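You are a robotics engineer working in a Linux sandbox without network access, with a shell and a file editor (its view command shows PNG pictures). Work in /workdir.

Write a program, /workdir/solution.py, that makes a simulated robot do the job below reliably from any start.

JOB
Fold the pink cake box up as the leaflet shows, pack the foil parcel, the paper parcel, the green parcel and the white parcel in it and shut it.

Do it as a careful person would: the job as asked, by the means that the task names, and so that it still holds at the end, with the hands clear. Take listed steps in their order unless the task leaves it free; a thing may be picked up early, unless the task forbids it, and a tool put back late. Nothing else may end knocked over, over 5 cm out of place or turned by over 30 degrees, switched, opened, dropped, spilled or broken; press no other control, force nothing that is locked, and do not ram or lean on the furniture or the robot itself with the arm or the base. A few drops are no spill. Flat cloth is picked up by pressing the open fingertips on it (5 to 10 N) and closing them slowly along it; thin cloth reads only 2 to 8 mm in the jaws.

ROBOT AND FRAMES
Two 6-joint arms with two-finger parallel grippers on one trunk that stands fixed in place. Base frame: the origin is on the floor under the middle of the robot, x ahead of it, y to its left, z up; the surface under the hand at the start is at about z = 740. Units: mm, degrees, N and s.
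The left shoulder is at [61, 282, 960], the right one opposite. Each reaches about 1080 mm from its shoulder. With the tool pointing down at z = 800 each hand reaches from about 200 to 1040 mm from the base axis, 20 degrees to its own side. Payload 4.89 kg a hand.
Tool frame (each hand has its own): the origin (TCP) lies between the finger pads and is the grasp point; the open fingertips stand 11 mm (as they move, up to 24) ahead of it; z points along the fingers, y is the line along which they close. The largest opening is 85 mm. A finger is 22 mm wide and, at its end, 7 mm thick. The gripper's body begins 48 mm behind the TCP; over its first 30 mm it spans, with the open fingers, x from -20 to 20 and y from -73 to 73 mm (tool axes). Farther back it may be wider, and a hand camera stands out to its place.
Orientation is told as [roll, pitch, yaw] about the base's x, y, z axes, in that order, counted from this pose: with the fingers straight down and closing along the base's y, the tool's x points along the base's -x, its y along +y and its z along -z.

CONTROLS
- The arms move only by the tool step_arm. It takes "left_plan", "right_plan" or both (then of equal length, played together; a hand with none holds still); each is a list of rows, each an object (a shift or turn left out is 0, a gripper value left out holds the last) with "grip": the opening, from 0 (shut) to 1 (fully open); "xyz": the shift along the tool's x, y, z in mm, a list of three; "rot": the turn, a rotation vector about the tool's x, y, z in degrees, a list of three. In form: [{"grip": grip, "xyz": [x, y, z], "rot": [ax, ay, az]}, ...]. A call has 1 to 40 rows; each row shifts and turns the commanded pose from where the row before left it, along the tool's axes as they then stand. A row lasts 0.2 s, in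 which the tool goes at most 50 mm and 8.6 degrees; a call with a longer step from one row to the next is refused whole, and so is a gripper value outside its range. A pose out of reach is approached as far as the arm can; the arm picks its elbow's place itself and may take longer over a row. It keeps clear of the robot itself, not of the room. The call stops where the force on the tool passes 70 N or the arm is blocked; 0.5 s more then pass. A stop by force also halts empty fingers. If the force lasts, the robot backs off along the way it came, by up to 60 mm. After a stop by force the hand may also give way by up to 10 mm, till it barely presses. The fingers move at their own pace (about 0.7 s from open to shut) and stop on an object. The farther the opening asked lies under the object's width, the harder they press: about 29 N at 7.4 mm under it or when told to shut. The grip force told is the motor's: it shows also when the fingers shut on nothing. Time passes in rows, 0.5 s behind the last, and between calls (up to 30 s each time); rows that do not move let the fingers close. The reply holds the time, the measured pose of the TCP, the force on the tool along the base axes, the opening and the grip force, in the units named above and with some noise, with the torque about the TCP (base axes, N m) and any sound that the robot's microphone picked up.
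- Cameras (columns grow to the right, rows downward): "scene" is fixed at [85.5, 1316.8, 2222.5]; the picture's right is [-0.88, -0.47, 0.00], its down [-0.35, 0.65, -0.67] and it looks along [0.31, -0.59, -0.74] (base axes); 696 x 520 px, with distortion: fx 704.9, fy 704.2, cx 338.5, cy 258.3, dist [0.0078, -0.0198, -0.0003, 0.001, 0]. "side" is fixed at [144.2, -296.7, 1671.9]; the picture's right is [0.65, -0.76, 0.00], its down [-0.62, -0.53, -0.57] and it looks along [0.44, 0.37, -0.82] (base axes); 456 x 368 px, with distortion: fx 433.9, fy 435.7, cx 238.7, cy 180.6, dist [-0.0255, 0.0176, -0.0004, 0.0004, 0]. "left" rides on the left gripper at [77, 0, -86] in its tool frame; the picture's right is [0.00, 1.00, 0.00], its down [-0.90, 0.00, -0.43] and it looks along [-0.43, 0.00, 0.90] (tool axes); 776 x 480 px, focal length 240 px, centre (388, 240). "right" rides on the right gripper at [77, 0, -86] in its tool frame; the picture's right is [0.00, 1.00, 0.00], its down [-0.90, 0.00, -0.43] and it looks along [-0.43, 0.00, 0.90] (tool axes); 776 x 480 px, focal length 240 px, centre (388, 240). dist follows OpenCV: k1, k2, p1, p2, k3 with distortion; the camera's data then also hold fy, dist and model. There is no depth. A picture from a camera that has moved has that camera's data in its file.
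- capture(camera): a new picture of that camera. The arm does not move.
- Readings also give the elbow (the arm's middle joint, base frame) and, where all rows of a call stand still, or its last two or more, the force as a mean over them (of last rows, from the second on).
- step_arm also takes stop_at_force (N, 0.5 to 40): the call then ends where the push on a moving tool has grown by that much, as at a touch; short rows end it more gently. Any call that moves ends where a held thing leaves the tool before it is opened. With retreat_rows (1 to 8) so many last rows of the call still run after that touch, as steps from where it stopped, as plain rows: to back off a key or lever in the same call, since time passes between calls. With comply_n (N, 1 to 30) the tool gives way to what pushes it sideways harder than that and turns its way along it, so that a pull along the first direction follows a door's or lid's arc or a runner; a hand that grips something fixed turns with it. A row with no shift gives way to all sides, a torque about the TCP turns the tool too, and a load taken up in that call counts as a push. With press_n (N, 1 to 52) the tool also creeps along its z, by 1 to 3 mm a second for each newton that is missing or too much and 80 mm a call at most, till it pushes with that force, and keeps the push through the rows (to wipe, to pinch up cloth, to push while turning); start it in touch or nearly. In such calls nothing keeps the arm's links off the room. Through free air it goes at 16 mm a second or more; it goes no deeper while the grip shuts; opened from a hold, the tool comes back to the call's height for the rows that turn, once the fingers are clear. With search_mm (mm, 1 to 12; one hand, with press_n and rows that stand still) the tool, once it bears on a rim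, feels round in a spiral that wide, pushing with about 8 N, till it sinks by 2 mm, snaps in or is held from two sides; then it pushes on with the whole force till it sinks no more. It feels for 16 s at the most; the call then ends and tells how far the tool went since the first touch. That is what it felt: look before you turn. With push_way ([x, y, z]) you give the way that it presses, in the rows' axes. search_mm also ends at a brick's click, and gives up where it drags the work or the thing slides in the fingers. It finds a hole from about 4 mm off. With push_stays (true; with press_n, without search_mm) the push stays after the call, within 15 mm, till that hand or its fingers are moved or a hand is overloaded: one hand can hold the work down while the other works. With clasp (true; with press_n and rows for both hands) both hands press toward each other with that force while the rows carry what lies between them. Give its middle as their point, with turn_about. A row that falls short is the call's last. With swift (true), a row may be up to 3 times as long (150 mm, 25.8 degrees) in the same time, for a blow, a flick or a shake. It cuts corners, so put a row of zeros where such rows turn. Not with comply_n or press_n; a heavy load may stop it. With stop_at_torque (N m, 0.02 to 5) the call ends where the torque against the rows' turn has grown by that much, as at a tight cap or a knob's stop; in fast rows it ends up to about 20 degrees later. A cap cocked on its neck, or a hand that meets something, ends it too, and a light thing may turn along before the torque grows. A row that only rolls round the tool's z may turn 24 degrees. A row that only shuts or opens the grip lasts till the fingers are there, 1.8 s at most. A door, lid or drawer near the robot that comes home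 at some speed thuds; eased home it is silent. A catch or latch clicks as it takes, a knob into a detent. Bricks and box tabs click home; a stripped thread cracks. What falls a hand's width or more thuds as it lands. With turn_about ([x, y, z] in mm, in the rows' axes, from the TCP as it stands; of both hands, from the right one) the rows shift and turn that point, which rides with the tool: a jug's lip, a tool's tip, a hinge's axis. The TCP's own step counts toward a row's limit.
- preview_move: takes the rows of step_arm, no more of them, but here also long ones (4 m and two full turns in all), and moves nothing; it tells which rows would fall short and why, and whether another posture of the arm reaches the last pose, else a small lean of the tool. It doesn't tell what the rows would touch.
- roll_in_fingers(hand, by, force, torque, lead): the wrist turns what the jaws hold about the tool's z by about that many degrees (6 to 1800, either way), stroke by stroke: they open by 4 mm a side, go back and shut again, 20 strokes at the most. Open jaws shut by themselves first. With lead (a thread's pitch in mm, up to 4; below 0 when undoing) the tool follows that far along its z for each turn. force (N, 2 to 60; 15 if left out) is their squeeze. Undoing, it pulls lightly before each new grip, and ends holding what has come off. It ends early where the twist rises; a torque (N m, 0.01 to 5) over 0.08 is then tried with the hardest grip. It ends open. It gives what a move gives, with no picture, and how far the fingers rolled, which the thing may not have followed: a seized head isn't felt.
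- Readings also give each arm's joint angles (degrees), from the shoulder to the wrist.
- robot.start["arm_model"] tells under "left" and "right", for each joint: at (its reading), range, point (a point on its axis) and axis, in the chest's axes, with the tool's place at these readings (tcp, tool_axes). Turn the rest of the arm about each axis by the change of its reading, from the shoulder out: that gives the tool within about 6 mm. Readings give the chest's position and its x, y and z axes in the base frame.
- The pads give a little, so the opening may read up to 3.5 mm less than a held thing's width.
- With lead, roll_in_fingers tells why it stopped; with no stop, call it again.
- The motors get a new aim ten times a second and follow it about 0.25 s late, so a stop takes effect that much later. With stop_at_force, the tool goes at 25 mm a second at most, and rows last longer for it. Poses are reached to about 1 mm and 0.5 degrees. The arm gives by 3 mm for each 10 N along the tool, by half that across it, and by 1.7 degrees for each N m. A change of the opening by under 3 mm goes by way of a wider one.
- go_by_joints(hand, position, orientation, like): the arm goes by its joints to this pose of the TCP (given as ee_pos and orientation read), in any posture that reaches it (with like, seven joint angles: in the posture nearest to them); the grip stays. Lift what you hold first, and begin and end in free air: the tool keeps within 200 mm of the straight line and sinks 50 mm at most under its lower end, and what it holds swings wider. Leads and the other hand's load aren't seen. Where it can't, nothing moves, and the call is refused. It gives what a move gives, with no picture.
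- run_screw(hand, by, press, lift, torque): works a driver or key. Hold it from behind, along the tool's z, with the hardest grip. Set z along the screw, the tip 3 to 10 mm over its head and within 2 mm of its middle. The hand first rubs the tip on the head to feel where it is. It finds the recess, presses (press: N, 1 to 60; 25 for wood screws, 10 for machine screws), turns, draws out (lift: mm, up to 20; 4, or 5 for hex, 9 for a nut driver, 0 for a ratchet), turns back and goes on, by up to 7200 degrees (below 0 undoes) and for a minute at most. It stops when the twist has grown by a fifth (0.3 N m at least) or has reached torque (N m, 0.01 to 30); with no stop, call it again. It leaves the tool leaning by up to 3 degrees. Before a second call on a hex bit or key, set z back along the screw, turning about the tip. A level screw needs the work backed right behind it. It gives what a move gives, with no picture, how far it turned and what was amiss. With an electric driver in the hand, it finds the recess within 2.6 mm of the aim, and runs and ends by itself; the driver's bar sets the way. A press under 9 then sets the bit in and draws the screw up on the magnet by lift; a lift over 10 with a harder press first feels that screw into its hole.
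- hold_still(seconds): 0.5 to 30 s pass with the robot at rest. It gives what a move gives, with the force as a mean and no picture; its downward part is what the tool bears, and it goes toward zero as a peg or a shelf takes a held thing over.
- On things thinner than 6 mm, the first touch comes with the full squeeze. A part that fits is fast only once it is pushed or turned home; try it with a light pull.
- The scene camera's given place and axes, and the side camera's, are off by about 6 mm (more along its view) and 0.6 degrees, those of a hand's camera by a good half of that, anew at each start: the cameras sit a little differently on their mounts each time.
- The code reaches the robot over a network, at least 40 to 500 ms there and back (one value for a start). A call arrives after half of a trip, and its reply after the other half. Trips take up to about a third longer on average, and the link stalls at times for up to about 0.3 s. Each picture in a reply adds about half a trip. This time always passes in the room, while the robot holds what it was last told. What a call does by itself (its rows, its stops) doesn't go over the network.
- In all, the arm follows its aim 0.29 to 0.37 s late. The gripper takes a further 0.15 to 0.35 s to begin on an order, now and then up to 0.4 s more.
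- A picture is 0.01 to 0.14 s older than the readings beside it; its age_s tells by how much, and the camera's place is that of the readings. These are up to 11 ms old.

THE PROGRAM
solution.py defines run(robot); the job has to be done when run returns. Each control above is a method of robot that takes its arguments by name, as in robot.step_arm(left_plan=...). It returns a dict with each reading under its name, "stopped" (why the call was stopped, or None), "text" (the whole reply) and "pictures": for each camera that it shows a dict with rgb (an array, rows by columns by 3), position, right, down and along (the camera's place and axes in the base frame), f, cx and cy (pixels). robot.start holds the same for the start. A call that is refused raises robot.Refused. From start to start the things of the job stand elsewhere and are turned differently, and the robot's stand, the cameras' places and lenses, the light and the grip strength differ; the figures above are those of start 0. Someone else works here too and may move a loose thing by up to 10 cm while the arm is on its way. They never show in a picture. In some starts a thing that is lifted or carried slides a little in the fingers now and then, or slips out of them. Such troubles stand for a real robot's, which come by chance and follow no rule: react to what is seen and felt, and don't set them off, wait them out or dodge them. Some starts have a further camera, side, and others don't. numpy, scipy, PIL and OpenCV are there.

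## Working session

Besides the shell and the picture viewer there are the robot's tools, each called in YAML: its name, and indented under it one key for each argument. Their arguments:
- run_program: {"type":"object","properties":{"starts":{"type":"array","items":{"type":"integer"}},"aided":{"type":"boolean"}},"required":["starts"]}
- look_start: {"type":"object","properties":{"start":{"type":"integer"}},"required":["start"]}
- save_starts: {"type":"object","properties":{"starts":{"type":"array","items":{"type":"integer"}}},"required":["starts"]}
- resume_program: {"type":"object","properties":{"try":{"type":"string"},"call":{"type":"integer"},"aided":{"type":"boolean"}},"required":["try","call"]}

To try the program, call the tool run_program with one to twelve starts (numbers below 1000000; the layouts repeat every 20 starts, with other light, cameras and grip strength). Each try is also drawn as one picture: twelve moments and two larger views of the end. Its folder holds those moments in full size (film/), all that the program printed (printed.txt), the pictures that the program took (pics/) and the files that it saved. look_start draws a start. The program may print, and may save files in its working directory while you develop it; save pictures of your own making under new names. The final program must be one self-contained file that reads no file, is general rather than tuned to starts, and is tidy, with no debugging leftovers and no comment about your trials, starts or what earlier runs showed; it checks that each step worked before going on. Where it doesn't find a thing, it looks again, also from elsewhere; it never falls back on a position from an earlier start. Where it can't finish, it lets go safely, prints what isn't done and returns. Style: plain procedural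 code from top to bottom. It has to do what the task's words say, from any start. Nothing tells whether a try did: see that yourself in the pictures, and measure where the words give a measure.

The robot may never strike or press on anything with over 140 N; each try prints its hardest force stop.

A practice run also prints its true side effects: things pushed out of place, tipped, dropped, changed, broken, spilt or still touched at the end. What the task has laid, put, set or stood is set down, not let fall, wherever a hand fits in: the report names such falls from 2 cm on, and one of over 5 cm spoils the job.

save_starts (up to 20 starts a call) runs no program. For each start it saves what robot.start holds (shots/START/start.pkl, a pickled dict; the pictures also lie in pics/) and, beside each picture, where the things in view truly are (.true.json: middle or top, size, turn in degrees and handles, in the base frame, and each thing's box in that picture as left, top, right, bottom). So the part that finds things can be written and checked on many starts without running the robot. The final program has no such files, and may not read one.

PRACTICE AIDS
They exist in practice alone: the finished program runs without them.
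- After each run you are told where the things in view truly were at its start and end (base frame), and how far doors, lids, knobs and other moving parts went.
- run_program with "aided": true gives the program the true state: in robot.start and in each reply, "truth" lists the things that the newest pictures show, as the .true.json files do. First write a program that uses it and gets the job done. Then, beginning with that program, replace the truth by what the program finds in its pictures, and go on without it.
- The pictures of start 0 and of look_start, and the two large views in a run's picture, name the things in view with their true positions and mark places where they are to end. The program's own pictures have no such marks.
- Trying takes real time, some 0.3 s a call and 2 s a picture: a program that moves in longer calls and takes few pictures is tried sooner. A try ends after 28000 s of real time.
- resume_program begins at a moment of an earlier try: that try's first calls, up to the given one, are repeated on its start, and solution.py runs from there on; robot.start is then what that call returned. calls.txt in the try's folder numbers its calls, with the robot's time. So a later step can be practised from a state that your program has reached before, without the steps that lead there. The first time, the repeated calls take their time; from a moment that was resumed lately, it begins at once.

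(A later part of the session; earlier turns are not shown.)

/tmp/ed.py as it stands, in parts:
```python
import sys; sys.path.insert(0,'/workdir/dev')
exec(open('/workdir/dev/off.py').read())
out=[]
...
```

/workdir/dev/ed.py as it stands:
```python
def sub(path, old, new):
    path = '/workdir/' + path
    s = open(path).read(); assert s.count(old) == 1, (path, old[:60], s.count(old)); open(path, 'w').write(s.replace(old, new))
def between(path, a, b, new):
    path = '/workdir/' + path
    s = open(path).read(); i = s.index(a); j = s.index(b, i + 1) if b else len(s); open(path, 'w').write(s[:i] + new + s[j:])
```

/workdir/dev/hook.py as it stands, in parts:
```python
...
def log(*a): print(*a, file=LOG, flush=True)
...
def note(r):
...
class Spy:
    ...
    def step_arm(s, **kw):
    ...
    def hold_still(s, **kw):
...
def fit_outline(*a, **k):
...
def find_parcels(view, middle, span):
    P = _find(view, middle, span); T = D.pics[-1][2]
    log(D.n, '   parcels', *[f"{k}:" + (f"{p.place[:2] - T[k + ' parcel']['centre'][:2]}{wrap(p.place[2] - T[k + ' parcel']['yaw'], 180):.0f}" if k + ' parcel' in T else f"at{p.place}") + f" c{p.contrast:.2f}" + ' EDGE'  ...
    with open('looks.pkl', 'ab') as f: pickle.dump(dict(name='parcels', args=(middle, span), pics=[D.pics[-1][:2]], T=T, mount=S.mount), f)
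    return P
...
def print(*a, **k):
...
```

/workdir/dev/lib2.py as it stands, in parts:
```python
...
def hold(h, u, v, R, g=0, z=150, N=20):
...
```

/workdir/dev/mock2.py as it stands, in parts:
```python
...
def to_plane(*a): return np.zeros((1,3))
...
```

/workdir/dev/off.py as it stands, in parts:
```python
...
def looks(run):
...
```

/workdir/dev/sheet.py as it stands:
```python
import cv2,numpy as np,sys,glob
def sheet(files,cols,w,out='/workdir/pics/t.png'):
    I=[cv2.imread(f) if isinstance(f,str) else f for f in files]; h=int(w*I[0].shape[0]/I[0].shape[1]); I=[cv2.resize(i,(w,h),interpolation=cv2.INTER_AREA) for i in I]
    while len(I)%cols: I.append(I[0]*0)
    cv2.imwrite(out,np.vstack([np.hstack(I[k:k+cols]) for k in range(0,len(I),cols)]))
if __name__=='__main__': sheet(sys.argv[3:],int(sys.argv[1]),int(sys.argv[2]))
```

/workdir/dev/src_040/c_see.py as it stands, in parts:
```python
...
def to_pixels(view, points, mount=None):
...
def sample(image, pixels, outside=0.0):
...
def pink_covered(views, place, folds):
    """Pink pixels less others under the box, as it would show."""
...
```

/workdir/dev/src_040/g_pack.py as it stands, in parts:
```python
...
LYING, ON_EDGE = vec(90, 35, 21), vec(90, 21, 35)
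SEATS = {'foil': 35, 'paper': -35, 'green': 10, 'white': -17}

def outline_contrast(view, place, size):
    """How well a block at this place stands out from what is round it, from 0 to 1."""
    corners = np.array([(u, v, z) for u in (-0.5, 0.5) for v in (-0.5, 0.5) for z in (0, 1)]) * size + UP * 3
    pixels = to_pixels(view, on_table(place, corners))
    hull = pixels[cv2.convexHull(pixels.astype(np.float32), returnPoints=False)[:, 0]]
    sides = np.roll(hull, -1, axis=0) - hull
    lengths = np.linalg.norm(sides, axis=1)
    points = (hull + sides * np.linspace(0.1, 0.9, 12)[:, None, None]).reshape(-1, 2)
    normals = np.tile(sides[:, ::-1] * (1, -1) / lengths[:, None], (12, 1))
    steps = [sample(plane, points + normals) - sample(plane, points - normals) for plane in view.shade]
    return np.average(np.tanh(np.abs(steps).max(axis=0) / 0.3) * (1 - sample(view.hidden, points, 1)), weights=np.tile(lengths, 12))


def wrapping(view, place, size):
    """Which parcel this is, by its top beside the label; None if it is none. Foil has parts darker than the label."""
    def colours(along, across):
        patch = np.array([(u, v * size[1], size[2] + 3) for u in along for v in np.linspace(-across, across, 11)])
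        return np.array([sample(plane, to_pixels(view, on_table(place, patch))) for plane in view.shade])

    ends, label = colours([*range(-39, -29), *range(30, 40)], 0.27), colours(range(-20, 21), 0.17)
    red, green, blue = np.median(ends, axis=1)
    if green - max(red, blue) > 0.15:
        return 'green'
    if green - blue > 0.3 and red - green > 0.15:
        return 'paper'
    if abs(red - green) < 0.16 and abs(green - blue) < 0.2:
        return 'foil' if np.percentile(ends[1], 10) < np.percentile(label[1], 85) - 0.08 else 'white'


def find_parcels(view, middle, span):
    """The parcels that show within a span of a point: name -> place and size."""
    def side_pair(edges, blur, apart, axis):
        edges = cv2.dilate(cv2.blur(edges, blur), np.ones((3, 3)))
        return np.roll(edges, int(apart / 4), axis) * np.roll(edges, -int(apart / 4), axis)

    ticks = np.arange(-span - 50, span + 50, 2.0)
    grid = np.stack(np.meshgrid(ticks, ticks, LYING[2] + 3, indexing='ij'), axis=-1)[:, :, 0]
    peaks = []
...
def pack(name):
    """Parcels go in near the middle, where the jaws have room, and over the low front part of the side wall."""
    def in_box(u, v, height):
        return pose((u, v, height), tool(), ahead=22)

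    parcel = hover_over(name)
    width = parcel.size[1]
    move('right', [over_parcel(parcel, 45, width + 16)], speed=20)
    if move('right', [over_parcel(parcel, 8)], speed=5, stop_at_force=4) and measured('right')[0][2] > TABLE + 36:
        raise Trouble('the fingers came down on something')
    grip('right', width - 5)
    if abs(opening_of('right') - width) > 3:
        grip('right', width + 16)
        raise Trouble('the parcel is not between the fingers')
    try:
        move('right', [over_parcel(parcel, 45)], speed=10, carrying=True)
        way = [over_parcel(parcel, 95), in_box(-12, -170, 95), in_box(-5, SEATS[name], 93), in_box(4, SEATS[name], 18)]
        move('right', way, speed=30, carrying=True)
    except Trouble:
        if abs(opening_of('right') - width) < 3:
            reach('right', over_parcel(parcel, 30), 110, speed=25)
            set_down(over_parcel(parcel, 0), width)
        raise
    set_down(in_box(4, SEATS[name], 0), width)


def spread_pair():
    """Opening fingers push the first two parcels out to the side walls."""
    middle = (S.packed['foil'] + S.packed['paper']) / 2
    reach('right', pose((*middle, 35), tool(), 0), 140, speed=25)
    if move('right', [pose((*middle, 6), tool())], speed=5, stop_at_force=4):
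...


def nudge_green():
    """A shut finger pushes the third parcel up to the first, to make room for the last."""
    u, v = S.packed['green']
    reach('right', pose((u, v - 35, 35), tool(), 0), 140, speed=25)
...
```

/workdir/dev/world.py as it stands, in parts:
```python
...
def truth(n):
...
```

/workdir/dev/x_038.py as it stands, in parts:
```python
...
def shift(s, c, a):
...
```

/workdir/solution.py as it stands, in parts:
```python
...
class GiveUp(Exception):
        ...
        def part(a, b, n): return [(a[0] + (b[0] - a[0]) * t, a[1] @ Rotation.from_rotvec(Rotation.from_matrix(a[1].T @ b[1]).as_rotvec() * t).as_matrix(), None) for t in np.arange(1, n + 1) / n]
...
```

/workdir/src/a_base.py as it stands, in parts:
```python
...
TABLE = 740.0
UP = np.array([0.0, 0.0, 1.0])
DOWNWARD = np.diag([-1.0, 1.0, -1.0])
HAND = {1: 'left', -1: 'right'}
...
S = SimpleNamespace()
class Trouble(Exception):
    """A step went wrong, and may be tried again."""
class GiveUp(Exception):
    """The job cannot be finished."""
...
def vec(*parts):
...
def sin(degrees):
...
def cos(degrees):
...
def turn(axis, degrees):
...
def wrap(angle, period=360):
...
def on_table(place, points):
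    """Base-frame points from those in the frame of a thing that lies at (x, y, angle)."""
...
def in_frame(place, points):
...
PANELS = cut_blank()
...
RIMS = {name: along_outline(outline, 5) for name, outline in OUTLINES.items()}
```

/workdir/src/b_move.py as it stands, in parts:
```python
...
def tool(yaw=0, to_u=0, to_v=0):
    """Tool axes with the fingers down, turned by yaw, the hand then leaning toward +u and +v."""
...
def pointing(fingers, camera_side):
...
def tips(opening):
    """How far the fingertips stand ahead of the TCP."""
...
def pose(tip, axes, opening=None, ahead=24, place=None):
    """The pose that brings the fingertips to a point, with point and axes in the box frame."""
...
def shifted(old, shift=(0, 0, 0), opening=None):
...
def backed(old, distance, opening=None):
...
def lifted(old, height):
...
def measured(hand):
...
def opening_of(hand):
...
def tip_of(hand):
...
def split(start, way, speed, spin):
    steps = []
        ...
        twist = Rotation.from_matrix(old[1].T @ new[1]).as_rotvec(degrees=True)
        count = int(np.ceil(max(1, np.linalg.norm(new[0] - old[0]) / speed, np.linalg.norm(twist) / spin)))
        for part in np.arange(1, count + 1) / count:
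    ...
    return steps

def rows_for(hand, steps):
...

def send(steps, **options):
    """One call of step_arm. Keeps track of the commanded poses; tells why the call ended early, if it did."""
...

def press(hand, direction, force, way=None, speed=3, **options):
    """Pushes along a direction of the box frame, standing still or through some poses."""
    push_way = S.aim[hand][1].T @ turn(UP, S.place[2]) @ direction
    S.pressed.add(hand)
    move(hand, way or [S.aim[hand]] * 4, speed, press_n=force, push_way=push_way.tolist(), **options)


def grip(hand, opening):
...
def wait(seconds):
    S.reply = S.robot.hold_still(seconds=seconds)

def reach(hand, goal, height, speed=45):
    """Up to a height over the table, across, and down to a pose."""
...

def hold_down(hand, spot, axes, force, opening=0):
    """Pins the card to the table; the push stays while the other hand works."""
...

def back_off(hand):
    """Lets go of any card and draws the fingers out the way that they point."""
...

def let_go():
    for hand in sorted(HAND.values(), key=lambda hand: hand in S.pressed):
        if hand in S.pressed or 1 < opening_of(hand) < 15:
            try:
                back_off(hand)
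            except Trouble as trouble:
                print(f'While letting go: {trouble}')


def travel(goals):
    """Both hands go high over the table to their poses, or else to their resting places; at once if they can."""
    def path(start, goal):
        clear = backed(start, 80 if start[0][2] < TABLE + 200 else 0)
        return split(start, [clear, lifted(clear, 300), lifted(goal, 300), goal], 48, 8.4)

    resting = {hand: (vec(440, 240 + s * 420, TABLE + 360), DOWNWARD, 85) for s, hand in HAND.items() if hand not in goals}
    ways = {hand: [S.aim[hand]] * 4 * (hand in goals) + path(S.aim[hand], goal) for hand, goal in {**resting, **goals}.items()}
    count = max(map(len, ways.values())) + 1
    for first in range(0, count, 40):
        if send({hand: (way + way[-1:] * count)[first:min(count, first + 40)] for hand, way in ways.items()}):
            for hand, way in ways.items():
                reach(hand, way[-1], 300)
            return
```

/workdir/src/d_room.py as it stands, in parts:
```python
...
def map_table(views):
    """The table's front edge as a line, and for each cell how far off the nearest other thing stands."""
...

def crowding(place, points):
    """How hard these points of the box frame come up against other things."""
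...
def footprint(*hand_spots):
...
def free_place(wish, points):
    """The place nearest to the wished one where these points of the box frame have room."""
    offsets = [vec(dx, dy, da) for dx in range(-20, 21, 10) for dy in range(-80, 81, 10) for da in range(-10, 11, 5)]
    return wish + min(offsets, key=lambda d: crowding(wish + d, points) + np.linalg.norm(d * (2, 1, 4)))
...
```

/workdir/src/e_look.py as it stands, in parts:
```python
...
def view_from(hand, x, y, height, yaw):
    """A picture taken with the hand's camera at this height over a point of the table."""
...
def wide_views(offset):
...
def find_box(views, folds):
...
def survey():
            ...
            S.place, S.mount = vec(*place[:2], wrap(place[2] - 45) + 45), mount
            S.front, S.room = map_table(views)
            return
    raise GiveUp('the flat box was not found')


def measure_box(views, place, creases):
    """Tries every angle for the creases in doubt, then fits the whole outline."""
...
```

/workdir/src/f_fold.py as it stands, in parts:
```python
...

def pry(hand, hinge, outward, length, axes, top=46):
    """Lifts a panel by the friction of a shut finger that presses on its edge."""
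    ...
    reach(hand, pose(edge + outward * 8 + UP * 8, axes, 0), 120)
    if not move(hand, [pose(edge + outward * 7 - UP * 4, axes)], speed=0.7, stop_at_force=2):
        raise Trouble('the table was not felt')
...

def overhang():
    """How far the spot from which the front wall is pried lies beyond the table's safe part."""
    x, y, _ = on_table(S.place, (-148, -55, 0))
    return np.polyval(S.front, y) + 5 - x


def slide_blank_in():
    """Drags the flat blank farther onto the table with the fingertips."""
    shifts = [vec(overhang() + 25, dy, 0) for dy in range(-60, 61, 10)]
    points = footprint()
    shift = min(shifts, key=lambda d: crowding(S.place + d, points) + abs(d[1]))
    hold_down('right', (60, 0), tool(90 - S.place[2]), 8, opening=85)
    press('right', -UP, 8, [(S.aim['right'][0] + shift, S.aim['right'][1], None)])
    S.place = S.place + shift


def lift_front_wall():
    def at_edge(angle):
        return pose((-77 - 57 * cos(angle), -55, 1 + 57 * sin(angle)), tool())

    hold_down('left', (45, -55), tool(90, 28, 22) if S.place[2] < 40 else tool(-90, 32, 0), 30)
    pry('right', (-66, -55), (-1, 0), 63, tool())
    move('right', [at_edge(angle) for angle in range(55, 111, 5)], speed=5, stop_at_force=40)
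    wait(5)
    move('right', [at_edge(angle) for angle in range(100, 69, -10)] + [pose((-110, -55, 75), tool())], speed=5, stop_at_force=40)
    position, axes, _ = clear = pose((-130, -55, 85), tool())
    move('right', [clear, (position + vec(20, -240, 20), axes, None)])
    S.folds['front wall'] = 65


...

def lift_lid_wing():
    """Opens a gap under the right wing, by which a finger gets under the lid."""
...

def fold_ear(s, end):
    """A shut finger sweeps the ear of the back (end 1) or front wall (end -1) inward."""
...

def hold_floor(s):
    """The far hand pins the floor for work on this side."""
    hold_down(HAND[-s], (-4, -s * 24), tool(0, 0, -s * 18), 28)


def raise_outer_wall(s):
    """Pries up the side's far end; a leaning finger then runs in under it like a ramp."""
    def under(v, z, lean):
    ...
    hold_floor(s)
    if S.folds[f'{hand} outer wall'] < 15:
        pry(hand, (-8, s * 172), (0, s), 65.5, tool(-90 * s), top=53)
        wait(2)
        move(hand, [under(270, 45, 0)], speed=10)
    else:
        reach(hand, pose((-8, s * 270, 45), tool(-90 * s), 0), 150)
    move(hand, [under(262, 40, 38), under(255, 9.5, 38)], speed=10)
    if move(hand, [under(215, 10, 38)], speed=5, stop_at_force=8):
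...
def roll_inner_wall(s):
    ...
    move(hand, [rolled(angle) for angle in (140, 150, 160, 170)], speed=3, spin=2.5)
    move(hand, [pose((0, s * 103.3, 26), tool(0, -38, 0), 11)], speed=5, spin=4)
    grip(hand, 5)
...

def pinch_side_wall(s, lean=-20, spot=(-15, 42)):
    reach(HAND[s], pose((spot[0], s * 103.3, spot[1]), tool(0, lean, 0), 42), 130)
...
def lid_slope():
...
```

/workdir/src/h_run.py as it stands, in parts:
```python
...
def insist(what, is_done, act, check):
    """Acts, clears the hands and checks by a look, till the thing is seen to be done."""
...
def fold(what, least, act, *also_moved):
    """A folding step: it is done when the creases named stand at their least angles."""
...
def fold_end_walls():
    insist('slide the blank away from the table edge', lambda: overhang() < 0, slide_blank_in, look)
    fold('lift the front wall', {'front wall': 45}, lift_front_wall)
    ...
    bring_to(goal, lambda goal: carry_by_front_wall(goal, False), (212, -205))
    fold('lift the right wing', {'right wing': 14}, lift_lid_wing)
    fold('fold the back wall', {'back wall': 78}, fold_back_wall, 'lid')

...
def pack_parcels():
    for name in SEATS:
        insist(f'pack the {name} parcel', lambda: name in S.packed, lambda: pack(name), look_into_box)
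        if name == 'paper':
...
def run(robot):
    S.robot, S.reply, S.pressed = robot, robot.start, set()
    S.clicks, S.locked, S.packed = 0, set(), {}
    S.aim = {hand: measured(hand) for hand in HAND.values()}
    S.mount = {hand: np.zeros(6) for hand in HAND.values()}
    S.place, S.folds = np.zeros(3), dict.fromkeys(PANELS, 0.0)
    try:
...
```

```bash
cd /workdir && cp -r src dev/src_041 && python3 - <<'E'
import sys; sys.path.insert(0,'/workdir/dev')
from ed import *
# ---- moving
between('src/b_move.py','def send(','def press(','''def note(reply):
    S.reply = reply
    S.clicks += sum(line.count('click') for line in reply['text'].splitlines() if 'heard' in line)


def track_aim(hand, steps, jolt):
    """Rows start from the commanded pose, which cannot be read and which touches shift. A Kalman filter keeps track of it."""
    def spread(mm, degrees):
        return np.diag(np.repeat([mm, degrees], 3) ** 2)

    position, axes, _ = measured(hand)
    before, last = ([S.aim[hand]] + steps)[-2:]
    carry = np.eye(6)
    carry[:3, 3:] = np.radians(np.cross(np.eye(3), last[0] - S.aim[hand][0]).T)
    doubt = carry @ S.doubt[hand] @ carry.T + spread(*jolt)
    load = np.linalg.norm(S.reply[hand + '_wrist_force'])
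    noise = spread(0.5 + 0.04 * np.linalg.norm(last[0] - before[0]) + 0.5 * load, 0.25 + 0.05 * load)
    gain = doubt @ np.linalg.inv(doubt + noise)
    fix = gain @ np.r_[position - last[0], Rotation.from_matrix(axes @ last[1].T).as_rotvec(degrees=True)]
    S.doubt[hand] = doubt - gain @ doubt
    S.aim[hand] = last[0] + fix[:3], Rotation.from_rotvec(fix[3:], degrees=True).as_matrix() @ last[1], None


def send(steps, **options):
    """One call of step_arm. Tells why the call ended early, if it did."""
    try:
        note(S.robot.step_arm(**{hand + '_plan': rows_for(hand, steps[hand]) for hand in steps}, **options))
    except S.robot.Refused as refusal:
        raise Trouble(f'a move was refused ({refusal})')
    text = S.reply['text']
    stop = 'out of reach' if 'out of reach' in text else 'touch' if 'as much as was asked' in text else S.reply['stopped']
    for hand, way in steps.items():
        here = measured(hand)
        if stop == 'touch':
            track_aim(hand, [min(split(S.aim[hand], way, 0.25, 0.25), key=lambda step: np.linalg.norm(step[0] - here[0]))], (1, 0.5))
        elif stop:
            track_aim(hand, [here] * 2, (4, 1))
        elif 'press_n' in options:
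            track_aim(hand, [(here[0], way[-1][1])] * 2, (6, 0.3))
        else:
            track_aim(hand, way, (0.1, 0.02))
    return stop


def move(hand, way, speed=45, spin=8, carrying=False, **options):
    """Takes a hand through poses, by so many mm and degrees a row. Tells whether a touch ended it."""
    S.pressing.discard(hand)
    steps = split(S.aim[hand], way, speed, spin)
    while steps:
        sent, steps = steps[:40], steps[40:]
        stop = send({hand: sent}, **options)
        if stop == 'touch':
            return True
        if stop and 'held thing left' in S.reply['text'] and not carrying:
            row = int(re.search(r'stopped in row (\\d+)', S.reply['text'])[1])
            steps = split(S.aim[hand], sent[row - 1:] + steps, speed, spin)
        elif stop:
            raise Trouble(f'the {hand} hand was stopped: {stop}')
    return False


''')
sub('src/b_move.py','''    S.pressed.add(hand)
    move(hand, way or [S.aim[hand]] * 4, speed, press_n=force, push_way=push_way.tolist(), **options)
''','''    move(hand, way or [S.aim[hand]] * 4, speed, press_n=force, push_way=push_way.tolist(), **options)
    S.pressing.add(hand)
''')
sub('src/b_move.py',"    S.reply = S.robot.hold_still(seconds=seconds)","    note(S.robot.hold_still(seconds=seconds))")
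between('src/b_move.py','def hold_down(','def back_off(','''def hold_down(hand, spot, axes, force, opening=0, slide=0):
    """Pins a thing to the table; the push stays while the other hand works. The hand may come down a little farther along u."""
    def at(height, along=0):
        return pose((spot[0] + along, spot[1], low + height), axes, opening, tips(opening))

    low = 11 * np.sqrt(1 - axes[2, 2] ** 2)
    reach(hand, at(10, slide), 150)
    if slide:
        move(hand, [at(8)], speed=5)
    if not move(hand, [at(-6)], speed=1, stop_at_force=3) or tip_of(hand)[2] > low + 7:
        raise Trouble('the fingers did not come down where they should')
    press(hand, -UP, force, push_stays=True)


''')
between('src/b_move.py','def let_go(',None,'''def let_go():
    for hand in sorted(HAND.values(), key=lambda hand: hand in S.pressing):
        if hand in S.pressing or 1 < opening_of(hand) < 15:
            try:
                back_off(hand)
            except Trouble as trouble:
                print(f'While letting go: {trouble}')


def one_by_one(goals):
    """Takes the hands to their poses in turn. Arms that stand in each other's way first step aside."""
    for _ in range(3):
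        with contextlib.suppress(Trouble):
            for hand, goal in goals.items():
                reach(hand, goal, 300)
            return
        for s, hand in HAND.items():
            with contextlib.suppress(Trouble):
                move(hand, [(S.aim[hand][0] + vec(0, s * 100, 0), S.aim[hand][1], None)], speed=20)
    raise Trouble('the arms are blocked')


def travel(goals):
    """Both hands go high over the table to their poses, or else to their resting places; at once if they can."""
    def path(start, goal):
        clear = backed(start, 80 if start[0][2] < TABLE + 200 else 0)
        return split(start, [clear, lifted(clear, 300), lifted(goal, 300), goal], 48, 8.4)

    resting = {hand: (vec(440, 240 + s * 420, TABLE + 360), DOWNWARD, 85) for s, hand in HAND.items() if hand not in goals}
    targets = {**resting, **goals}
    ways = {hand: [S.aim[hand]] * 4 * (hand in goals) + path(S.aim[hand], goal) for hand, goal in targets.items()}
    count = max(map(len, ways.values())) + 1
    for first in range(0, count, 40):
        if send({hand: (way + way[-1:] * count)[first:min(count, first + 40)] for hand, way in ways.items()}):
            return one_by_one(targets)
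''')
sub('src/h_run.py',"S.robot, S.reply, S.pressed = robot, robot.start, set()","S.robot, S.reply, S.pressing = robot, robot.start, set()")
sub('src/h_run.py',"    S.mount = {","    S.doubt = {hand: np.diag([1, 1, 1, 0.1, 0.1, 0.1]) for hand in HAND.values()}\n    S.mount = {")
E
grep -n "S.aim\[hand\]\] \* 4\|def split" src/b_move.py
```

```text
56:def split(start, way, speed, spin):
141:    move(hand, way or [S.aim[hand]] * 4, speed, press_n=force, push_way=push_way.tolist(), **options)
209:    ways = {hand: [S.aim[hand]] * 4 * (hand in goals) + path(S.aim[hand], goal) for hand, goal in targets.items()}
```

```bash
cd /workdir && python3 - <<'E'
import sys; sys.path.insert(0,'/workdir/dev')
from ed import *
sub('src/b_move.py',"np.linalg.norm(twist) / spin)))","np.linalg.norm(twist) / spin) - 0.001))")
sub('src/b_move.py','''    steps = split(S.aim[hand], way, speed, spin)
    while steps:
        sent, steps = steps[:40], steps[40:]
''','''    while way:
        steps = split(S.aim[hand], way, speed, spin)
        sent, way = steps[:40], steps[40:]
''')
sub('src/b_move.py','''            row = int(re.search(r'stopped in row (\\d+)', S.reply['text'])[1])
            steps = split(S.aim[hand], sent[row - 1:] + steps, speed, spin)
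''','''            way = steps[int(re.search(r'stopped in row (\\d+)', S.reply['text'])[1]) - 1:]
''')
sub('src/b_move.py',"tip_of(hand)[2] > low + 7","tip_of(hand)[2] > low + 9")
between('src/b_move.py','    def path(start, goal):',None,'''    def path(start, goal):
        clear = backed(start, 80 if start[0][2] < TABLE + 200 else 0)
        return [clear, lifted(clear, 300), lifted(goal, 300), goal, goal]

    resting = {hand: (vec(440, 240 + s * 420, TABLE + 360), DOWNWARD, 85) for s, hand in HAND.items() if hand not in goals}
    targets = {**resting, **goals}
    ways = {hand: [S.aim[hand]] * 4 * (hand in goals) + path(S.aim[hand], goal) for hand, goal in targets.items()}
    while ways:
        steps = {hand: split(S.aim[hand], way, 48, 8.4) for hand, way in ways.items()}
        count = min(40, max(map(len, steps.values())))
        if send({hand: (way + way[-1:] * count)[:count] for hand, way in steps.items()}):
            return one_by_one(targets)
        ways = {hand: way[count:] for hand, way in steps.items() if way[count:]}
''')

# ---- folding
between('src/f_fold.py','def pry(','    if not move(hand, [pose(edge + outward * 7','''def pry(hand, hinge, outward, length, axes, hold, top=46):
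    """Lifts a panel by the friction of a shut finger that presses on its edge, while the other hand holds the card."""
    def swing(first, last):
        def rim(angle):
            return length * (outward * cos(angle) + UP * sin(angle))
        start = tip_of(hand)
        press(hand, -outward, 14, [pose(start + rim(angle) - rim(first), axes) for angle in np.arange(last, first, -1.4)[::-1]])
        return tip_of(hand) - start

    outward = vec(*outward, 0)
    edge = vec(*hinge, 0) + outward * (length + 11)
    reach(hand, pose(edge + outward * 8 + UP * 40, axes, 0), 120)
    hold()
    if move(hand, [pose(edge + outward * 8 + UP * 6, axes)], speed=5, stop_at_force=5):
        raise Trouble('the finger came down on something')
''')
between('src/f_fold.py','def overhang(','def lift_front_wall','''def overhang():
    """How far the spot from which the front wall is pried lies beyond the table's safe part."""
    x, y, _ = on_table(S.place, (-148, -55, 0))
    return np.polyval(S.front, y) + 12 - x


def pin_tray():
    """A shut finger holds the parcels' tray down, beside the parcels and away from the blank."""
    parcels = find_parcels(view_from('right', *S.cover[:2], 400, 0), S.cover, 220).values()
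    if not parcels:
        raise Trouble('the tray was not found')
    middle = in_frame(S.place, np.mean([(*parcel.place[:2], 0) for parcel in parcels], axis=0))
    yaw = next(iter(parcels)).place[2] - S.place[2]
    spot = max((middle[:2] + way * vec(cos(yaw), sin(yaw)) for way in (-63, 63)), key=lambda spot: np.linalg.norm(spot - (150, 0)))
    hold_down('right', spot, tool(wrap(yaw + 90 - 30, 180) + 30), 20)


def slide_blank():
    """Fingertips drag the flat blank out from under the tray, or away from the table's edge."""
    points = footprint()
    shifts = [vec(max(0, overhang() + 15) + dx, dy, 0) for dx in range(0, 41, 10) for dy in range(-60, 141, 10)]
    shift = min(shifts, key=lambda d: crowding(S.place + d, points) + np.linalg.norm(d))
    if S.cover is not None:
        pin_tray()
    hold_down('left', (110, 0), tool(90 - S.place[2], 0, 15), 20, opening=85)
    press('left', -UP, 20, [(S.aim['left'][0] + shift, S.aim['left'][1], None)])


''')
sub('src/f_fold.py','''    hold_down('left', (45, -55), tool(90, 28, 22) if S.place[2] < 40 else tool(-90, 32, 0), 30)
    pry('right', (-66, -55), (-1, 0), 63, tool())
''','''    holding = tool(90, 28, 22) if S.place[2] < 40 else tool(-90, 32, 0)
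    pry('right', (-66, -55), (-1, 0), 63, tool(), lambda: hold_down('left', (45, -55), holding, 30))
''')
between('src/f_fold.py','def lift_lid_wing(','def fold_ear(','''def lift_wing():
    """Opens a gap under the right wing, by which the jaws can take it."""
    pry('right', (212, -97.5), (0, -1), 57.5, tool(-90), lambda: hold_down('left', (212, -15), tool(0, -10, 15), 30))
    move('right', [pose((212, -195, 40), tool(-90))], speed=10)
    S.folds['right wing'] = 25


def lift_lid():
    """Pinches the raised wing, and by it lifts the lid far enough for a finger to get under."""
    def by_wing(angle, opening=None):
        swing = turn((0, -1, 0), angle)
        return pose(vec(66, 0, 1) + swing @ (vec(146, -97.5, 0) + 26 * wing), swing @ axes, opening)

    wing = vec(0, -cos(60), sin(60))
    axes = pointing(-wing - vec(0.18, 0, 0), vec(-1, 0, 0))
    astride = shifted(by_wing(0), (0, -8, 2), 85)
    reach('right', backed(astride, 45, 85), 150)
    if move('right', [astride], speed=5, stop_at_force=5):
        raise Trouble('the fingers came down on something')
    move('right', [shifted(astride, opening=60)] + [by_wing(0, opening) for opening in (40, 20, 0, 0, 0)])
    if not 1 < opening_of('right') < 4:
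        raise Trouble('the wing is not between the fingers')
    move('right', [by_wing(angle) for angle in range(5, 51, 5)], speed=8)
    wait(5)
    move('right', [by_wing(angle) for angle in range(45, 24, -5)] + [by_wing(25, 45)] * 4, speed=8)
    move('right', [backed(S.aim['right'], 60)])
    S.folds.update({'back wall': 20, 'lid': 0, 'right wing': 30})


def fold_back_wall():
    """A finger under the lid swings it up, and then bends the back wall over to set its crease."""
    def behind(angle, radius=52, v=-50, to_u=25, to_v=-15):
        clear = 10 * min(1, angle / 20) * vec(sin(angle), 0, -cos(angle)) + UP * max(0, 9.5 - angle)
        return pose(vec(66 + radius * cos(angle), v, radius * sin(angle)) + clear, tool(-90, to_u, to_v), 0)

    hold_down('left', (-35, 0), tool(0, -15, 20), 25, slide=22)
    if lid_slope() < 12:
        lift_lid()
    if S.folds['back wall'] < 45:
        move('right', [lifted(S.aim['right'], 200), pose((212, -205, 150), tool(-90, 0, -38), 0), behind(10, 146, -190, 0, -38)])
        if move('right', [behind(5, 146, -140, 0, -45), behind(5, 146, -84, 0, -52)], speed=5, stop_at_force=8):
            raise Trouble('the finger did not get under the lid')
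        move('right', [behind(*step) for step in (
            (18, 148, -84, 3, -53), (30, 150, -84, 10, -53), (45, 150, -84, 20, -52), (60, 150, -84, 30, -48),
            (75, 150, -84, 35, -45), (90, 145, -84, 35, -42), (92, 60, -60, 30, -20), (100,))], speed=8)
    else:
        reach('right', pose((135, -215, 60), tool(-90, 25, -40), 0), 150)
        move('right', [pose((125, -60, 30), tool(-90, 35, -20)), behind(80), behind(100)], speed=8)
    move('right', [behind(angle) for angle in (109, 118, 127, 136, 145, 152, 160, 166)], speed=8)
    wait(20)
    move('right', [behind(angle) for angle in range(153, 80, -9)] + [pose((125, -60, 40), tool(-90, 35, -20))], speed=12)
    move('right', [pose((135, -215, 60), tool(-90, 25, -40))])
    S.folds.update({'back wall': 85, 'lid': -31, 'left back ear': -32, 'right back ear': -32})


# ---------------------------------------------------------------- leaflet step 3: ears

''')
sub('src/f_fold.py',"(-4, -s * 24), tool(0, 0, -s * 18), 28)","(-4, -s * (15 if -s in S.locked else 24)), tool(0, 0, -s * 18), 28)")
sub('src/f_fold.py','''    hold_floor(s)
    if S.folds[f'{hand} outer wall'] < 15:
        pry(hand, (-8, s * 172), (0, s), 65.5, tool(-90 * s), top=53)
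        wait(2)
        move(hand, [under(270, 45, 0)], speed=10)
    else:
''','''    if S.folds[f'{hand} outer wall'] < 15:
        pry(hand, (-8, s * 172), (0, s), 65.5, tool(-90 * s), lambda: hold_floor(s), top=53)
        wait(2)
        move(hand, [under(270, 45, 0)], speed=10)
    else:
        hold_floor(s)
''')
between('src/f_fold.py',"    move(hand, [pose((0, s * 103.3, 26), tool(0, -38, 0), 11)]",'def pinch_side_wall','''    move(hand, [pose((0, s * 103.3, 26), tool(0, -38, 0), 12)], speed=5, spin=4)
    grip(hand, 8.5)
    axes = tool(45 * s, 8, -s * 25)
    move(other, [pose((36, s * 70, 125), axes, 0), pose((36, s * 101, 80), axes)], speed=20)
    move(other, [pose((36, s * 101, 55), axes)], speed=1, stop_at_force=3)
    # The tabs drop into their slots somewhere between a loose and a firm hold on the wall.
    for force in (20, 32, 44, 52):
        if S.clicks < clicks + 2:
            press(other, -UP, force, [S.aim[other]] * 6, push_stays=True)
        for opening in (4, 9):
            if S.clicks < clicks + 2:
                grip(hand, opening)
    if S.clicks > clicks:
        S.locked.add(s)
        S.folds.update({f'{hand} {name}': 90 for name in ('outer wall', 'wall top', 'inner wall', 'front ear', 'back ear')})
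    else:
        S.folds.update({f'{hand} wall top': 32, f'{hand} inner wall': 75})
    move(other, [pose((36, s * 70, 125), axes), pose((0, -s * 150, 200), axes)])
    grip(hand, 70)
    move(hand, [pose((0, s * 110, 125), tool(0, -20, 0))], speed=15)


''')
# ---- room, looking
sub('src/d_room.py','''    offsets = [vec(dx, dy, da)''','''    wish = vec(max(wish[0], np.polyval(S.front, wish[1]) + 95), *wish[1:])
    offsets = [vec(dx, dy, da)''')
sub('src/d_room.py','''def crowding(''','''def find_cover(views):
    """Where something lies on the flat blank, or None."""
    points = on_table(S.place, np.vstack([0.85 * rim + 0.15 * rim.mean(axis=0) for rim in RIMS.values()]))
    bare = np.any([sample(view.votes, to_pixels(view, points)) > 0 for view in views], axis=0)
    return points[~bare].mean(axis=0) if np.sum(~bare) > 3 else None


def crowding(''')
sub('src/e_look.py',"            S.front, S.room = map_table(views)\n","            S.front, S.room = map_table(views)\n            S.cover = find_cover(views)\n")
between('src/e_look.py','def measure_box(',None,'''def measure_box(views, place, folds, creases):
    """Tries every angle for the creases in doubt, then fits the whole outline."""
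    def merit(name, angle):
        return pink_covered(views, place, {**folds, name: angle}) - abs(angle - expected[name])

    expected = dict(folds)
    loose = [name for name in ('front wall', 'back wall', 'lid', 'flap', 'left outer wall', 'right outer wall') if folds[name]]
    for _ in range(2):
        place, folds, _, _ = fit_outline(views, place, folds, loose)
        for name in creases:
            folds[name] = max([folds[name], *range(-60 if name == 'lid' else -30 if 'ear' in name else 0, 121, 6)], key=lambda angle: merit(name, angle))
    place, folds, _, share = fit_outline(views, place, folds, sorted({*loose, *creases}))
    return place, folds, share


def look(creases=()):
    """Finds the box anew, first where it should be, and measures the creases named. It may also be as it was seen last."""
    def best_fit(places):
        fits = [measure_box(views, place, folds, creases) for place, folds in zip(places, shapes) if place is not None]
        merits = [pink_covered(views, place, folds) * (0.97 if k else 1) for k, (place, folds, _) in enumerate(fits)]
        return fits[np.argmax(merits)] if fits else (None, None, 0)

    x, y, _ = on_table(S.place, (30, 0, 0))
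    views = [view_from('left', x - 30, y, 400, 0), view_from('right', x, y - 190, 370, 90)]
    shapes = [S.folds] + [S.seen_folds] * (S.seen_folds != S.folds)
    place, folds, share = best_fit([S.place] * 2)
    for offset in (0, 60):
        if share < 0.6:
            views += wide_views(offset)
            place, folds, share = best_fit([find_box(views, folds) for folds in shapes])
    if share < 0.5:
        raise GiveUp('the box was not found again')
    S.place, S.folds, S.seen_folds = vec(*place[:2], wrap(place[2] - 45) + 45), folds, dict(folds)
    travel({})
''')
sub('src/h_run.py',"S.place, S.folds = np.zeros(3), dict.fromkeys(PANELS, 0.0)","S.place, S.folds, S.seen_folds = np.zeros(3), dict.fromkeys(PANELS, 0.0), dict.fromkeys(PANELS, 0.0)")
sub('src/h_run.py',"insist('slide the blank away from the table edge', lambda: overhang() < 0, slide_blank_in, look)","insist('slide the blank clear', lambda: overhang() < 0 and S.cover is None, slide_blank, survey)")
sub('src/h_run.py',"fold('lift the right wing', {'right wing': 14}, lift_lid_wing)\n    fold('fold the back wall', {'back wall': 78}, fold_back_wall, 'lid')","fold('lift the right wing', {'right wing': 17}, lift_wing)\n    fold('fold the back wall', {'back wall': 78}, fold_back_wall, 'lid', 'right wing')")

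# ---- parcels
sub('src/g_pack.py',"normals = np.tile(sides[:, ::-1] * (1, -1) / lengths[:, None], (12, 1))","normals = np.tile(sides[:, ::-1] * (1.5, -1.5) / lengths[:, None], (12, 1))")
between('src/g_pack.py','def wrapping(','def find_parcels','''def wrapping(view, place, size):
    """Which parcel this is, by how its two ends differ from its printed cream label; None if it is none."""
    def colours(along, across):
        patch = np.array([(u, v * size[1], size[2] + 3) for u in along for v in np.linspace(-across, across, 11)])
        return np.array([sample(plane, to_pixels(view, on_table(place, patch))) for plane in view.shade])

    label = colours(range(-20, 21), 0.2)
    cream = np.median(label[:, label[1] >= np.median(label[1])], axis=1)
    if size is LYING and (cream[1] - np.percentile(label[1], 5) < 0.14 or not 0.02 < cream[1] - cream[2] < 0.3 or cream[1] < 4.4):
        return None
    ends = [colours(along, 0.27) - cream[:, None] * (size is LYING) for along in (range(-39, -29), range(30, 40))]
    red, green, blue = np.median(np.hstack(ends), axis=1)
    if green - red > 0.15:
        return 'green'
    if red - green > 0.12 and green - blue > 0.1:
        return 'paper'
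    if abs(red - green) < 0.12 and green - blue < 0.02 + 0.1 * (size is ON_EDGE):
        crinkles = np.mean([np.ptp(np.percentile(end[1], (10, 90))) for end in ends])
        return 'foil' if crinkles + max(0, -green) > 0.14 else 'white'


''')
E
sed -n '/^def find_parcels/,/^def over_parcel/p' src/g_pack.py
```

```text
def find_parcels(view, middle, span):
    """The parcels that show within a span of a point: name -> place and size."""
    def side_pair(edges, blur, apart, axis):
        edges = cv2.dilate(cv2.blur(edges, blur), np.ones((3, 3)))
        return np.roll(edges, int(apart / 4), axis) * np.roll(edges, -int(apart / 4), axis)

    ticks = np.arange(-span - 50, span + 50, 2.0)
    grid = np.stack(np.meshgrid(ticks, ticks, LYING[2] + 3, indexing='ij'), axis=-1)[:, :, 0]
    peaks = []
    for angle in range(0, 180, 6):
        points = on_table((*middle[:2], angle), grid)
        pixels = to_pixels(view, points).astype(np.float32)
        shown = cv2.remap(view.hidden, pixels, None, cv2.INTER_NEAREST, borderValue=1) == 0
        top = np.array([cv2.remap(plane, pixels, None, cv2.INTER_LINEAR) for plane in view.shade])
        ends, flanks = (np.tanh(np.abs(change).max(axis=0) / 0.12) * shown for change in np.gradient(top, axis=(1, 2)))
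        for size in (LYING, ON_EDGE):
            fit = (side_pair(flanks, (1, 40), size[1], 1) * side_pair(ends, (int(size[1] * 0.4), 1), size[0], 0)) ** 0.25
            best = (fit > 0.5) & (fit == cv2.dilate(fit, np.ones((11, 11)))) & (np.linalg.norm(grid[..., :2], axis=2) < span)
            peaks += [(fit[i, j] - 0.1 * (size is ON_EDGE), vec(*points[i, j, :2], angle), size) for i, j in np.argwhere(best)]

    found, tried = {}, []
    for _, place, size in sorted(peaks, key=lambda peak: -peak[0]):
        if len(tried) < 12 and all(np.linalg.norm((place - other)[:2]) > 22 for other in tried):
            tried.append(place)
            fit = minimize(lambda at: -outline_contrast(view, at, size), place, method='Nelder-Mead',
                           options={'initial_simplex': place + 3 * np.r_[[np.zeros(3)], np.eye(3)], 'xatol': 0.2, 'fatol': 1})
            name = wrapping(view, fit.x, size)
            if name and -fit.fun > (found[name].contrast if name in found else 0.6):
                found[name] = SimpleNamespace(place=fit.x, size=size, contrast=-fit.fun)
    return found


def look_into_box():
    """Notes the box's place and, in the box frame, those of the parcels in it."""
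    look(['lid'])
    x, y, _ = on_table(S.place, (-10, 0, 0))
    parcels = find_parcels(view_from('right', x, y, 310, S.place[2]), S.place, 110)
    S.packed = {name: in_frame(S.place, (*parcel.place[:2], 0))[:2] for name, parcel in parcels.items()}
    S.packed = {name: spot for name, spot in S.packed.items() if abs(spot[0]) < 55 and abs(spot[1]) < 90}


def over_parcel(parcel, height, opening=None):
```

```bash
cd /workdir && python3 - <<'E'
import sys; sys.path.insert(0,'/workdir/dev')
from ed import *
between('src/g_pack.py','def wrapping(','def find_parcels','''def wrapping(view, place, size):
    """Which parcel this is, if any, by how its ends differ from the cream of a label; and whether its label shows."""
    def colours(along, across):
        patch = np.array([(u, v * size[1], size[2] + 3) for u in along for v in np.linspace(-across, across, 11)])
        return np.array([sample(plane, to_pixels(view, on_table(place, patch))) for plane in view.shade])

    label = colours(range(-20, 21), 0.2)
    cream = np.median(label[:, label[1] >= np.median(label[1])], axis=1)
    labelled = cream[1] - np.percentile(label[1], 5) > 0.14 and 0.06 < cream[1] - cream[2] < 0.3 and cream[1] > 4.4
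    ends = [colours(along, 0.27) for along in (range(-39, -29), range(30, 40))]
    red, green, blue = np.median(np.hstack(ends), axis=1) - (cream if labelled else CREAM)
    crinkles = np.mean([np.ptp(np.percentile(end[1], (10, 90))) for end in ends])
    if green - red > 0.15:
        return 'green', labelled
    if red - green > 0.12 and green - blue > 0.1:
        return 'paper', labelled
    if abs(red - green) < 0.12 and green - blue < 0.02 and green > -0.7:
        return 'foil' if crinkles + max(0, -green) * (labelled or 0.2) > 0.14 else 'white', labelled
    return None, False


''')
sub('src/g_pack.py',"SEATS = ","CREAM = np.log([205, 195, 162])\nSEATS = ")
between('src/g_pack.py','    found, tried = {}, []','def over_parcel','''    tried, blocks = [], []
    for _, place, size in sorted(peaks, key=lambda peak: -peak[0]):
        if len(tried) < 14 and all(np.linalg.norm((place - other)[:2]) > 22 for other in tried):
            tried.append(place)
            fit = minimize(lambda at: -outline_contrast(view, at, size), place, method='Nelder-Mead',
                           options={'initial_simplex': place + 3 * np.r_[[np.zeros(3)], np.eye(3)], 'xatol': 0.2, 'fatol': 1})
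            name, labelled = wrapping(view, fit.x, size)
            blocks.append(SimpleNamespace(name=name, place=fit.x, size=size, merit=-fit.fun - 0.25 * (not labelled)))
    found = {}
    for block in sorted(blocks, key=lambda block: -block.merit):
        if block.name and block.merit > 0.5 and all(np.linalg.norm((block.place - other.place)[:2]) > 26 for other in found.values()):
            found.setdefault(block.name, block)
    return found


def look_into_box():
    """Notes the box's place and, in the box frame, those of the parcels in it."""
    look(['lid'])
    x, y, _ = on_table(S.place, (-10, 0, 0))
    for name, parcel in find_parcels(view_from('right', x, y, 310, S.place[2]), S.place, 110).items():
        u, v, _ = in_frame(S.place, (*parcel.place[:2], 0))
        if abs(u) < 55 and abs(v) < 90:
            S.packed[name] = vec(u, v, wrap(parcel.place[2] - S.place[2], 180))


def seat_of(name):
    """Where along v a parcel is set down: near the middle, where the jaws have room."""
    return (S.packed['paper'][1] + S.packed['green'][1]) / 2 if name == 'white' else SEATS[name]


def is_seated(name):
    return name in S.packed and abs(S.packed[name][1] - seat_of(name)) < 20 and abs(S.packed[name][2]) < 20


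''')
s=open('src/g_pack.py').read()
s=s.replace("SEATS[name], 93)","seat_of(name), 93)").replace("in_box(4, SEATS[name]","in_box(4, seat_of(name)").replace("SEATS = {'foil': 35, 'paper': -35, 'green': 10, 'white': -17}","SEATS = {'foil': 35, 'paper': -35, 'green': 10, 'white': None}")
s=s.replace('''"""Parcels go in near the middle, where the jaws have room, and over the low front part of the side wall."""''','''"""Carries a parcel in over the front part of the side wall, clear of the lid's wing."""''')
s=s.replace("middle = (S.packed['foil'] + S.packed['paper']) / 2","middle = (S.packed['foil'] + S.packed['paper'])[:2] / 2").replace("u, v = S.packed['green']","u, v, _ = S.packed['green']")
open('src/g_pack.py','w').write(s)
sub('src/h_run.py',"lambda: name in S.packed, lambda: pack(name)","lambda: is_seated(name), lambda: pack(name)")
sub('dev/hook.py',"c{p.contrast:.2f}","c{p.merit:.2f}")
E
cat > /tmp/pt.py <<'E'
import sys; sys.path.insert(0,'/workdir/dev')
exec(open('/workdir/dev/off.py').read())
import world
def rep(tag,v,T,middle,span):
    P=find_parcels(v,middle,span); out=[]
    for k in SEATS:
        t=T.get(k+' parcel'); vis=False
        if t:
            pl=vec(*t['centre'][:2],t['yaw']); px=to_pixels(v,on_table(pl,[(-50,0,24),(50,0,24),(0,20,24),(0,-20,24)]))
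            vis=sample(v.hidden,px,1).max()==0 and np.linalg.norm(pl[:2]-middle[:2])<span
        if k in P:
            e=np.linalg.norm(P[k].place[:2]-t['centre'][:2]) if t else 999
            out.append(f"{k[0]}{P[k].merit:.2f}"+(f"!!ERR{e:.0f}" if e>6 else ''))
        elif vis: out.append(f"{k[0]}:MISS")
    print(tag,*out,end=' | ')
for r in sys.argv[1:]:
  if r=='shots':
    S.mount={'left':np.zeros(6),'right':np.zeros(6)}
    for n in range(20):
        v=load(f'/workdir/shots/{n}/pics/000_right.png'); rep(f's{n}',v,world.truth(n),to_plane(v,vec(388,165)[None],TABLE)[0],270)
  else:
    for l in looks(r):
        S.mount=l['mount']
        if l['name']=='parcels': rep(l['call'],load(l['files'][0]),l['T'],*l['args'])
        if l['name']=='survey':
            v=load(l['files'][0]); rep(r,v,l['T'],vec(580,-150),270)
E
python3 /tmp/pt.py 041_start5 > /tmp/o1 & python3 /tmp/pt.py shots 041_start{0,8,10,12,13,17,18} > /tmp/o2; wait; cat /tmp/o1; echo; cat /tmp/o2
```

```text
041_start5 p0.99 g0.98 w1.00 | 305 f0.95 p0.99 g0.99 w1.00 | 307 f0.99 p0.99 g0.68 | 322 f0.95 | 324 f0.68!!ERR431 p0.98 g0.99 w1.00 | 326 f0.67!!ERR349 p0.99 g0.86 | 341 f0.95 p0.80 | 352 f0.93 p0.86 | 354 p:MISS g0.99 w1.00 | 356 g0.89 w0.96 | 371 f0.94 p0.86 g0.70 | 373 p:MISS w1.00 | 375 w1.00 | 377 f0.88 p0.78 g0.82 | 379 f0.87 p0.77 g0.75 | 394 f0.94 p0.85 g0.71 | 396 p:MISS w1.00 | 398 w1.00 | 400 f0.88 p0.79 g0.82 | 402 f0.82 p0.75 g0.69 | 404 f0.64!!ERR654 p0.60!!ERR492 g0.54!!ERR618 w1.00 | 406 w1.00 | 413 f0.95 p0.85 g0.75 | 424 f0.95 p0.85 g0.82 | 426 p:MISS w1.00 | 428 w0.90 | 443 f0.95 p0.80 g0.83 w0.93 | 445 p:MISS | 447 | 449 f0.90 p0.84 g0.85 w0.93 | 451 f0.66!!ERR651 p0.60!!ERR490 | 453 | 460 f0.95 p0.80 g0.83 w0.95 | 462 f0.52!!ERR612 p:MISS | 464 | 466 f0.90 p0.84 g0.85 w0.93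 | 468 f0.76!!ERR627 p:MISS g0.55!!ERR639 | 470 | 477 f0.95 p0.80 g0.85 w0.96 | 479 p:MISS | 481 | 483 f0.90 p0.84 g0.82 w0.93 | 485 f0.75!!ERR628 p0.55!!ERR486 g0.58!!ERR644 | 487 | 494 f0.95 p0.80 g0.85 w0.96 | 
s0 f0.97 p0.98 g0.99 w1.00 | s1 f0.99!!ERR6 p0.99 g1.00 w1.00 | s2 g0.95 w0.99!!ERR6 | s3 f0.88 p0.99 g0.98 w1.00 | s4 f0.78!!ERR6 p1.00 g0.96 w1.00 | s5 f0.97 p0.99 g0.96 w0.99 | s6 f0.89 p1.00 g1.00 w1.00 | s7 f1.00 p1.00 g0.99 w1.00 | s8 f1.00 p1.00 g0.98 w0.99 | s9 f1.00!!ERR7 p1.00!!ERR7 g0.95!!ERR7 w0.97!!ERR6 | s10 f0.99 p0.99 g0.97 w0.96 | s11 f0.80!!ERR7 p0.98 g0.99 w1.00 | s12 f0.76!!ERR331 g0.92!!ERR8 w0.98!!ERR185 | s13 f0.61!!ERR8 p1.00 g0.97 w1.00 | s14 f0.99 p1.00 g1.00 w1.00 | s15 f0.63!!ERR295 g0.73!!ERR359 | s16 f1.00!!ERR6 p0.99!!ERR6 g0.97!!ERR8 w1.00!!ERR8 | s17 f0.83!!ERR406 p1.00 g0.95!!ERR6 w0.99 | s18 f0.99 p1.00 g0.90 w0.99 | s19 f1.00 p1.00 g1.00 w1.00 | 041_start0 f1.00 p1.00 g0.98 w0.99 | 041_start8 f0.99 p1.00 g0.98 w1.00 | 041_start10 f1.00 p1.00 g0.99 w0.75 | 041_start12 f0.80!!ERR320 p0.99 g0.99 w1.00 | 041_start13 f1.00 p1.00 g0.97 w1.00 | 041_start17 f0.97 p0.99 g0.92 w0.99 | 041_start18 f1.00 p1.00 g0.97 w1.00 | 
```

```bash
cd /workdir && cat > /tmp/pv.py <<'E'
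import sys; sys.path.insert(0,'/workdir/dev')
exec(open('/workdir/dev/off.py').read())
import world
ims=[]
def show(v,middle,span):
    P=find_parcels(v,middle,span); im=(v.rgb[...,::-1]-8).clip(0,255).astype(np.uint8).copy()
    for k,p in P.items():
        c=np.array([(u,w,1) for u,w in((-.5,-.5),(.5,-.5),(.5,.5),(-.5,.5))])*p.size+UP*3; px=to_pixels(v,on_table(p.place,c)).astype(np.int32)
        cv2.polylines(im,[px],True,(0,255,255),1); cv2.putText(im,f"{k}{p.merit:.2f}{'L' if wrapping(v,p.place,p.size)[1] else ''}",tuple(map(int,px[0])),0,0.5,(0,0,255),1)
    ims.append(im[:360,100:676])
for l in looks('041_start5'):
    S.mount=l['mount']
    if l['name']=='parcels' and l['call'] in(324,326,485): show(load(l['files'][0]),*l['args'])
l=looks('041_start12')[0]; S.mount=l['mount']; show(load(l['files'][0]),vec(580,-150),270)
S.mount={'left':np.zeros(6),'right':np.zeros(6)}
for n in (12,17):
    v=load(f'/workdir/shots/{n}/pics/000_right.png'); show(v,to_plane(v,vec(388,165)[None],TABLE)[0],270)
sheet(ims,3,576)
E
python3 /tmp/pv.py
```

```text
(no output)
```

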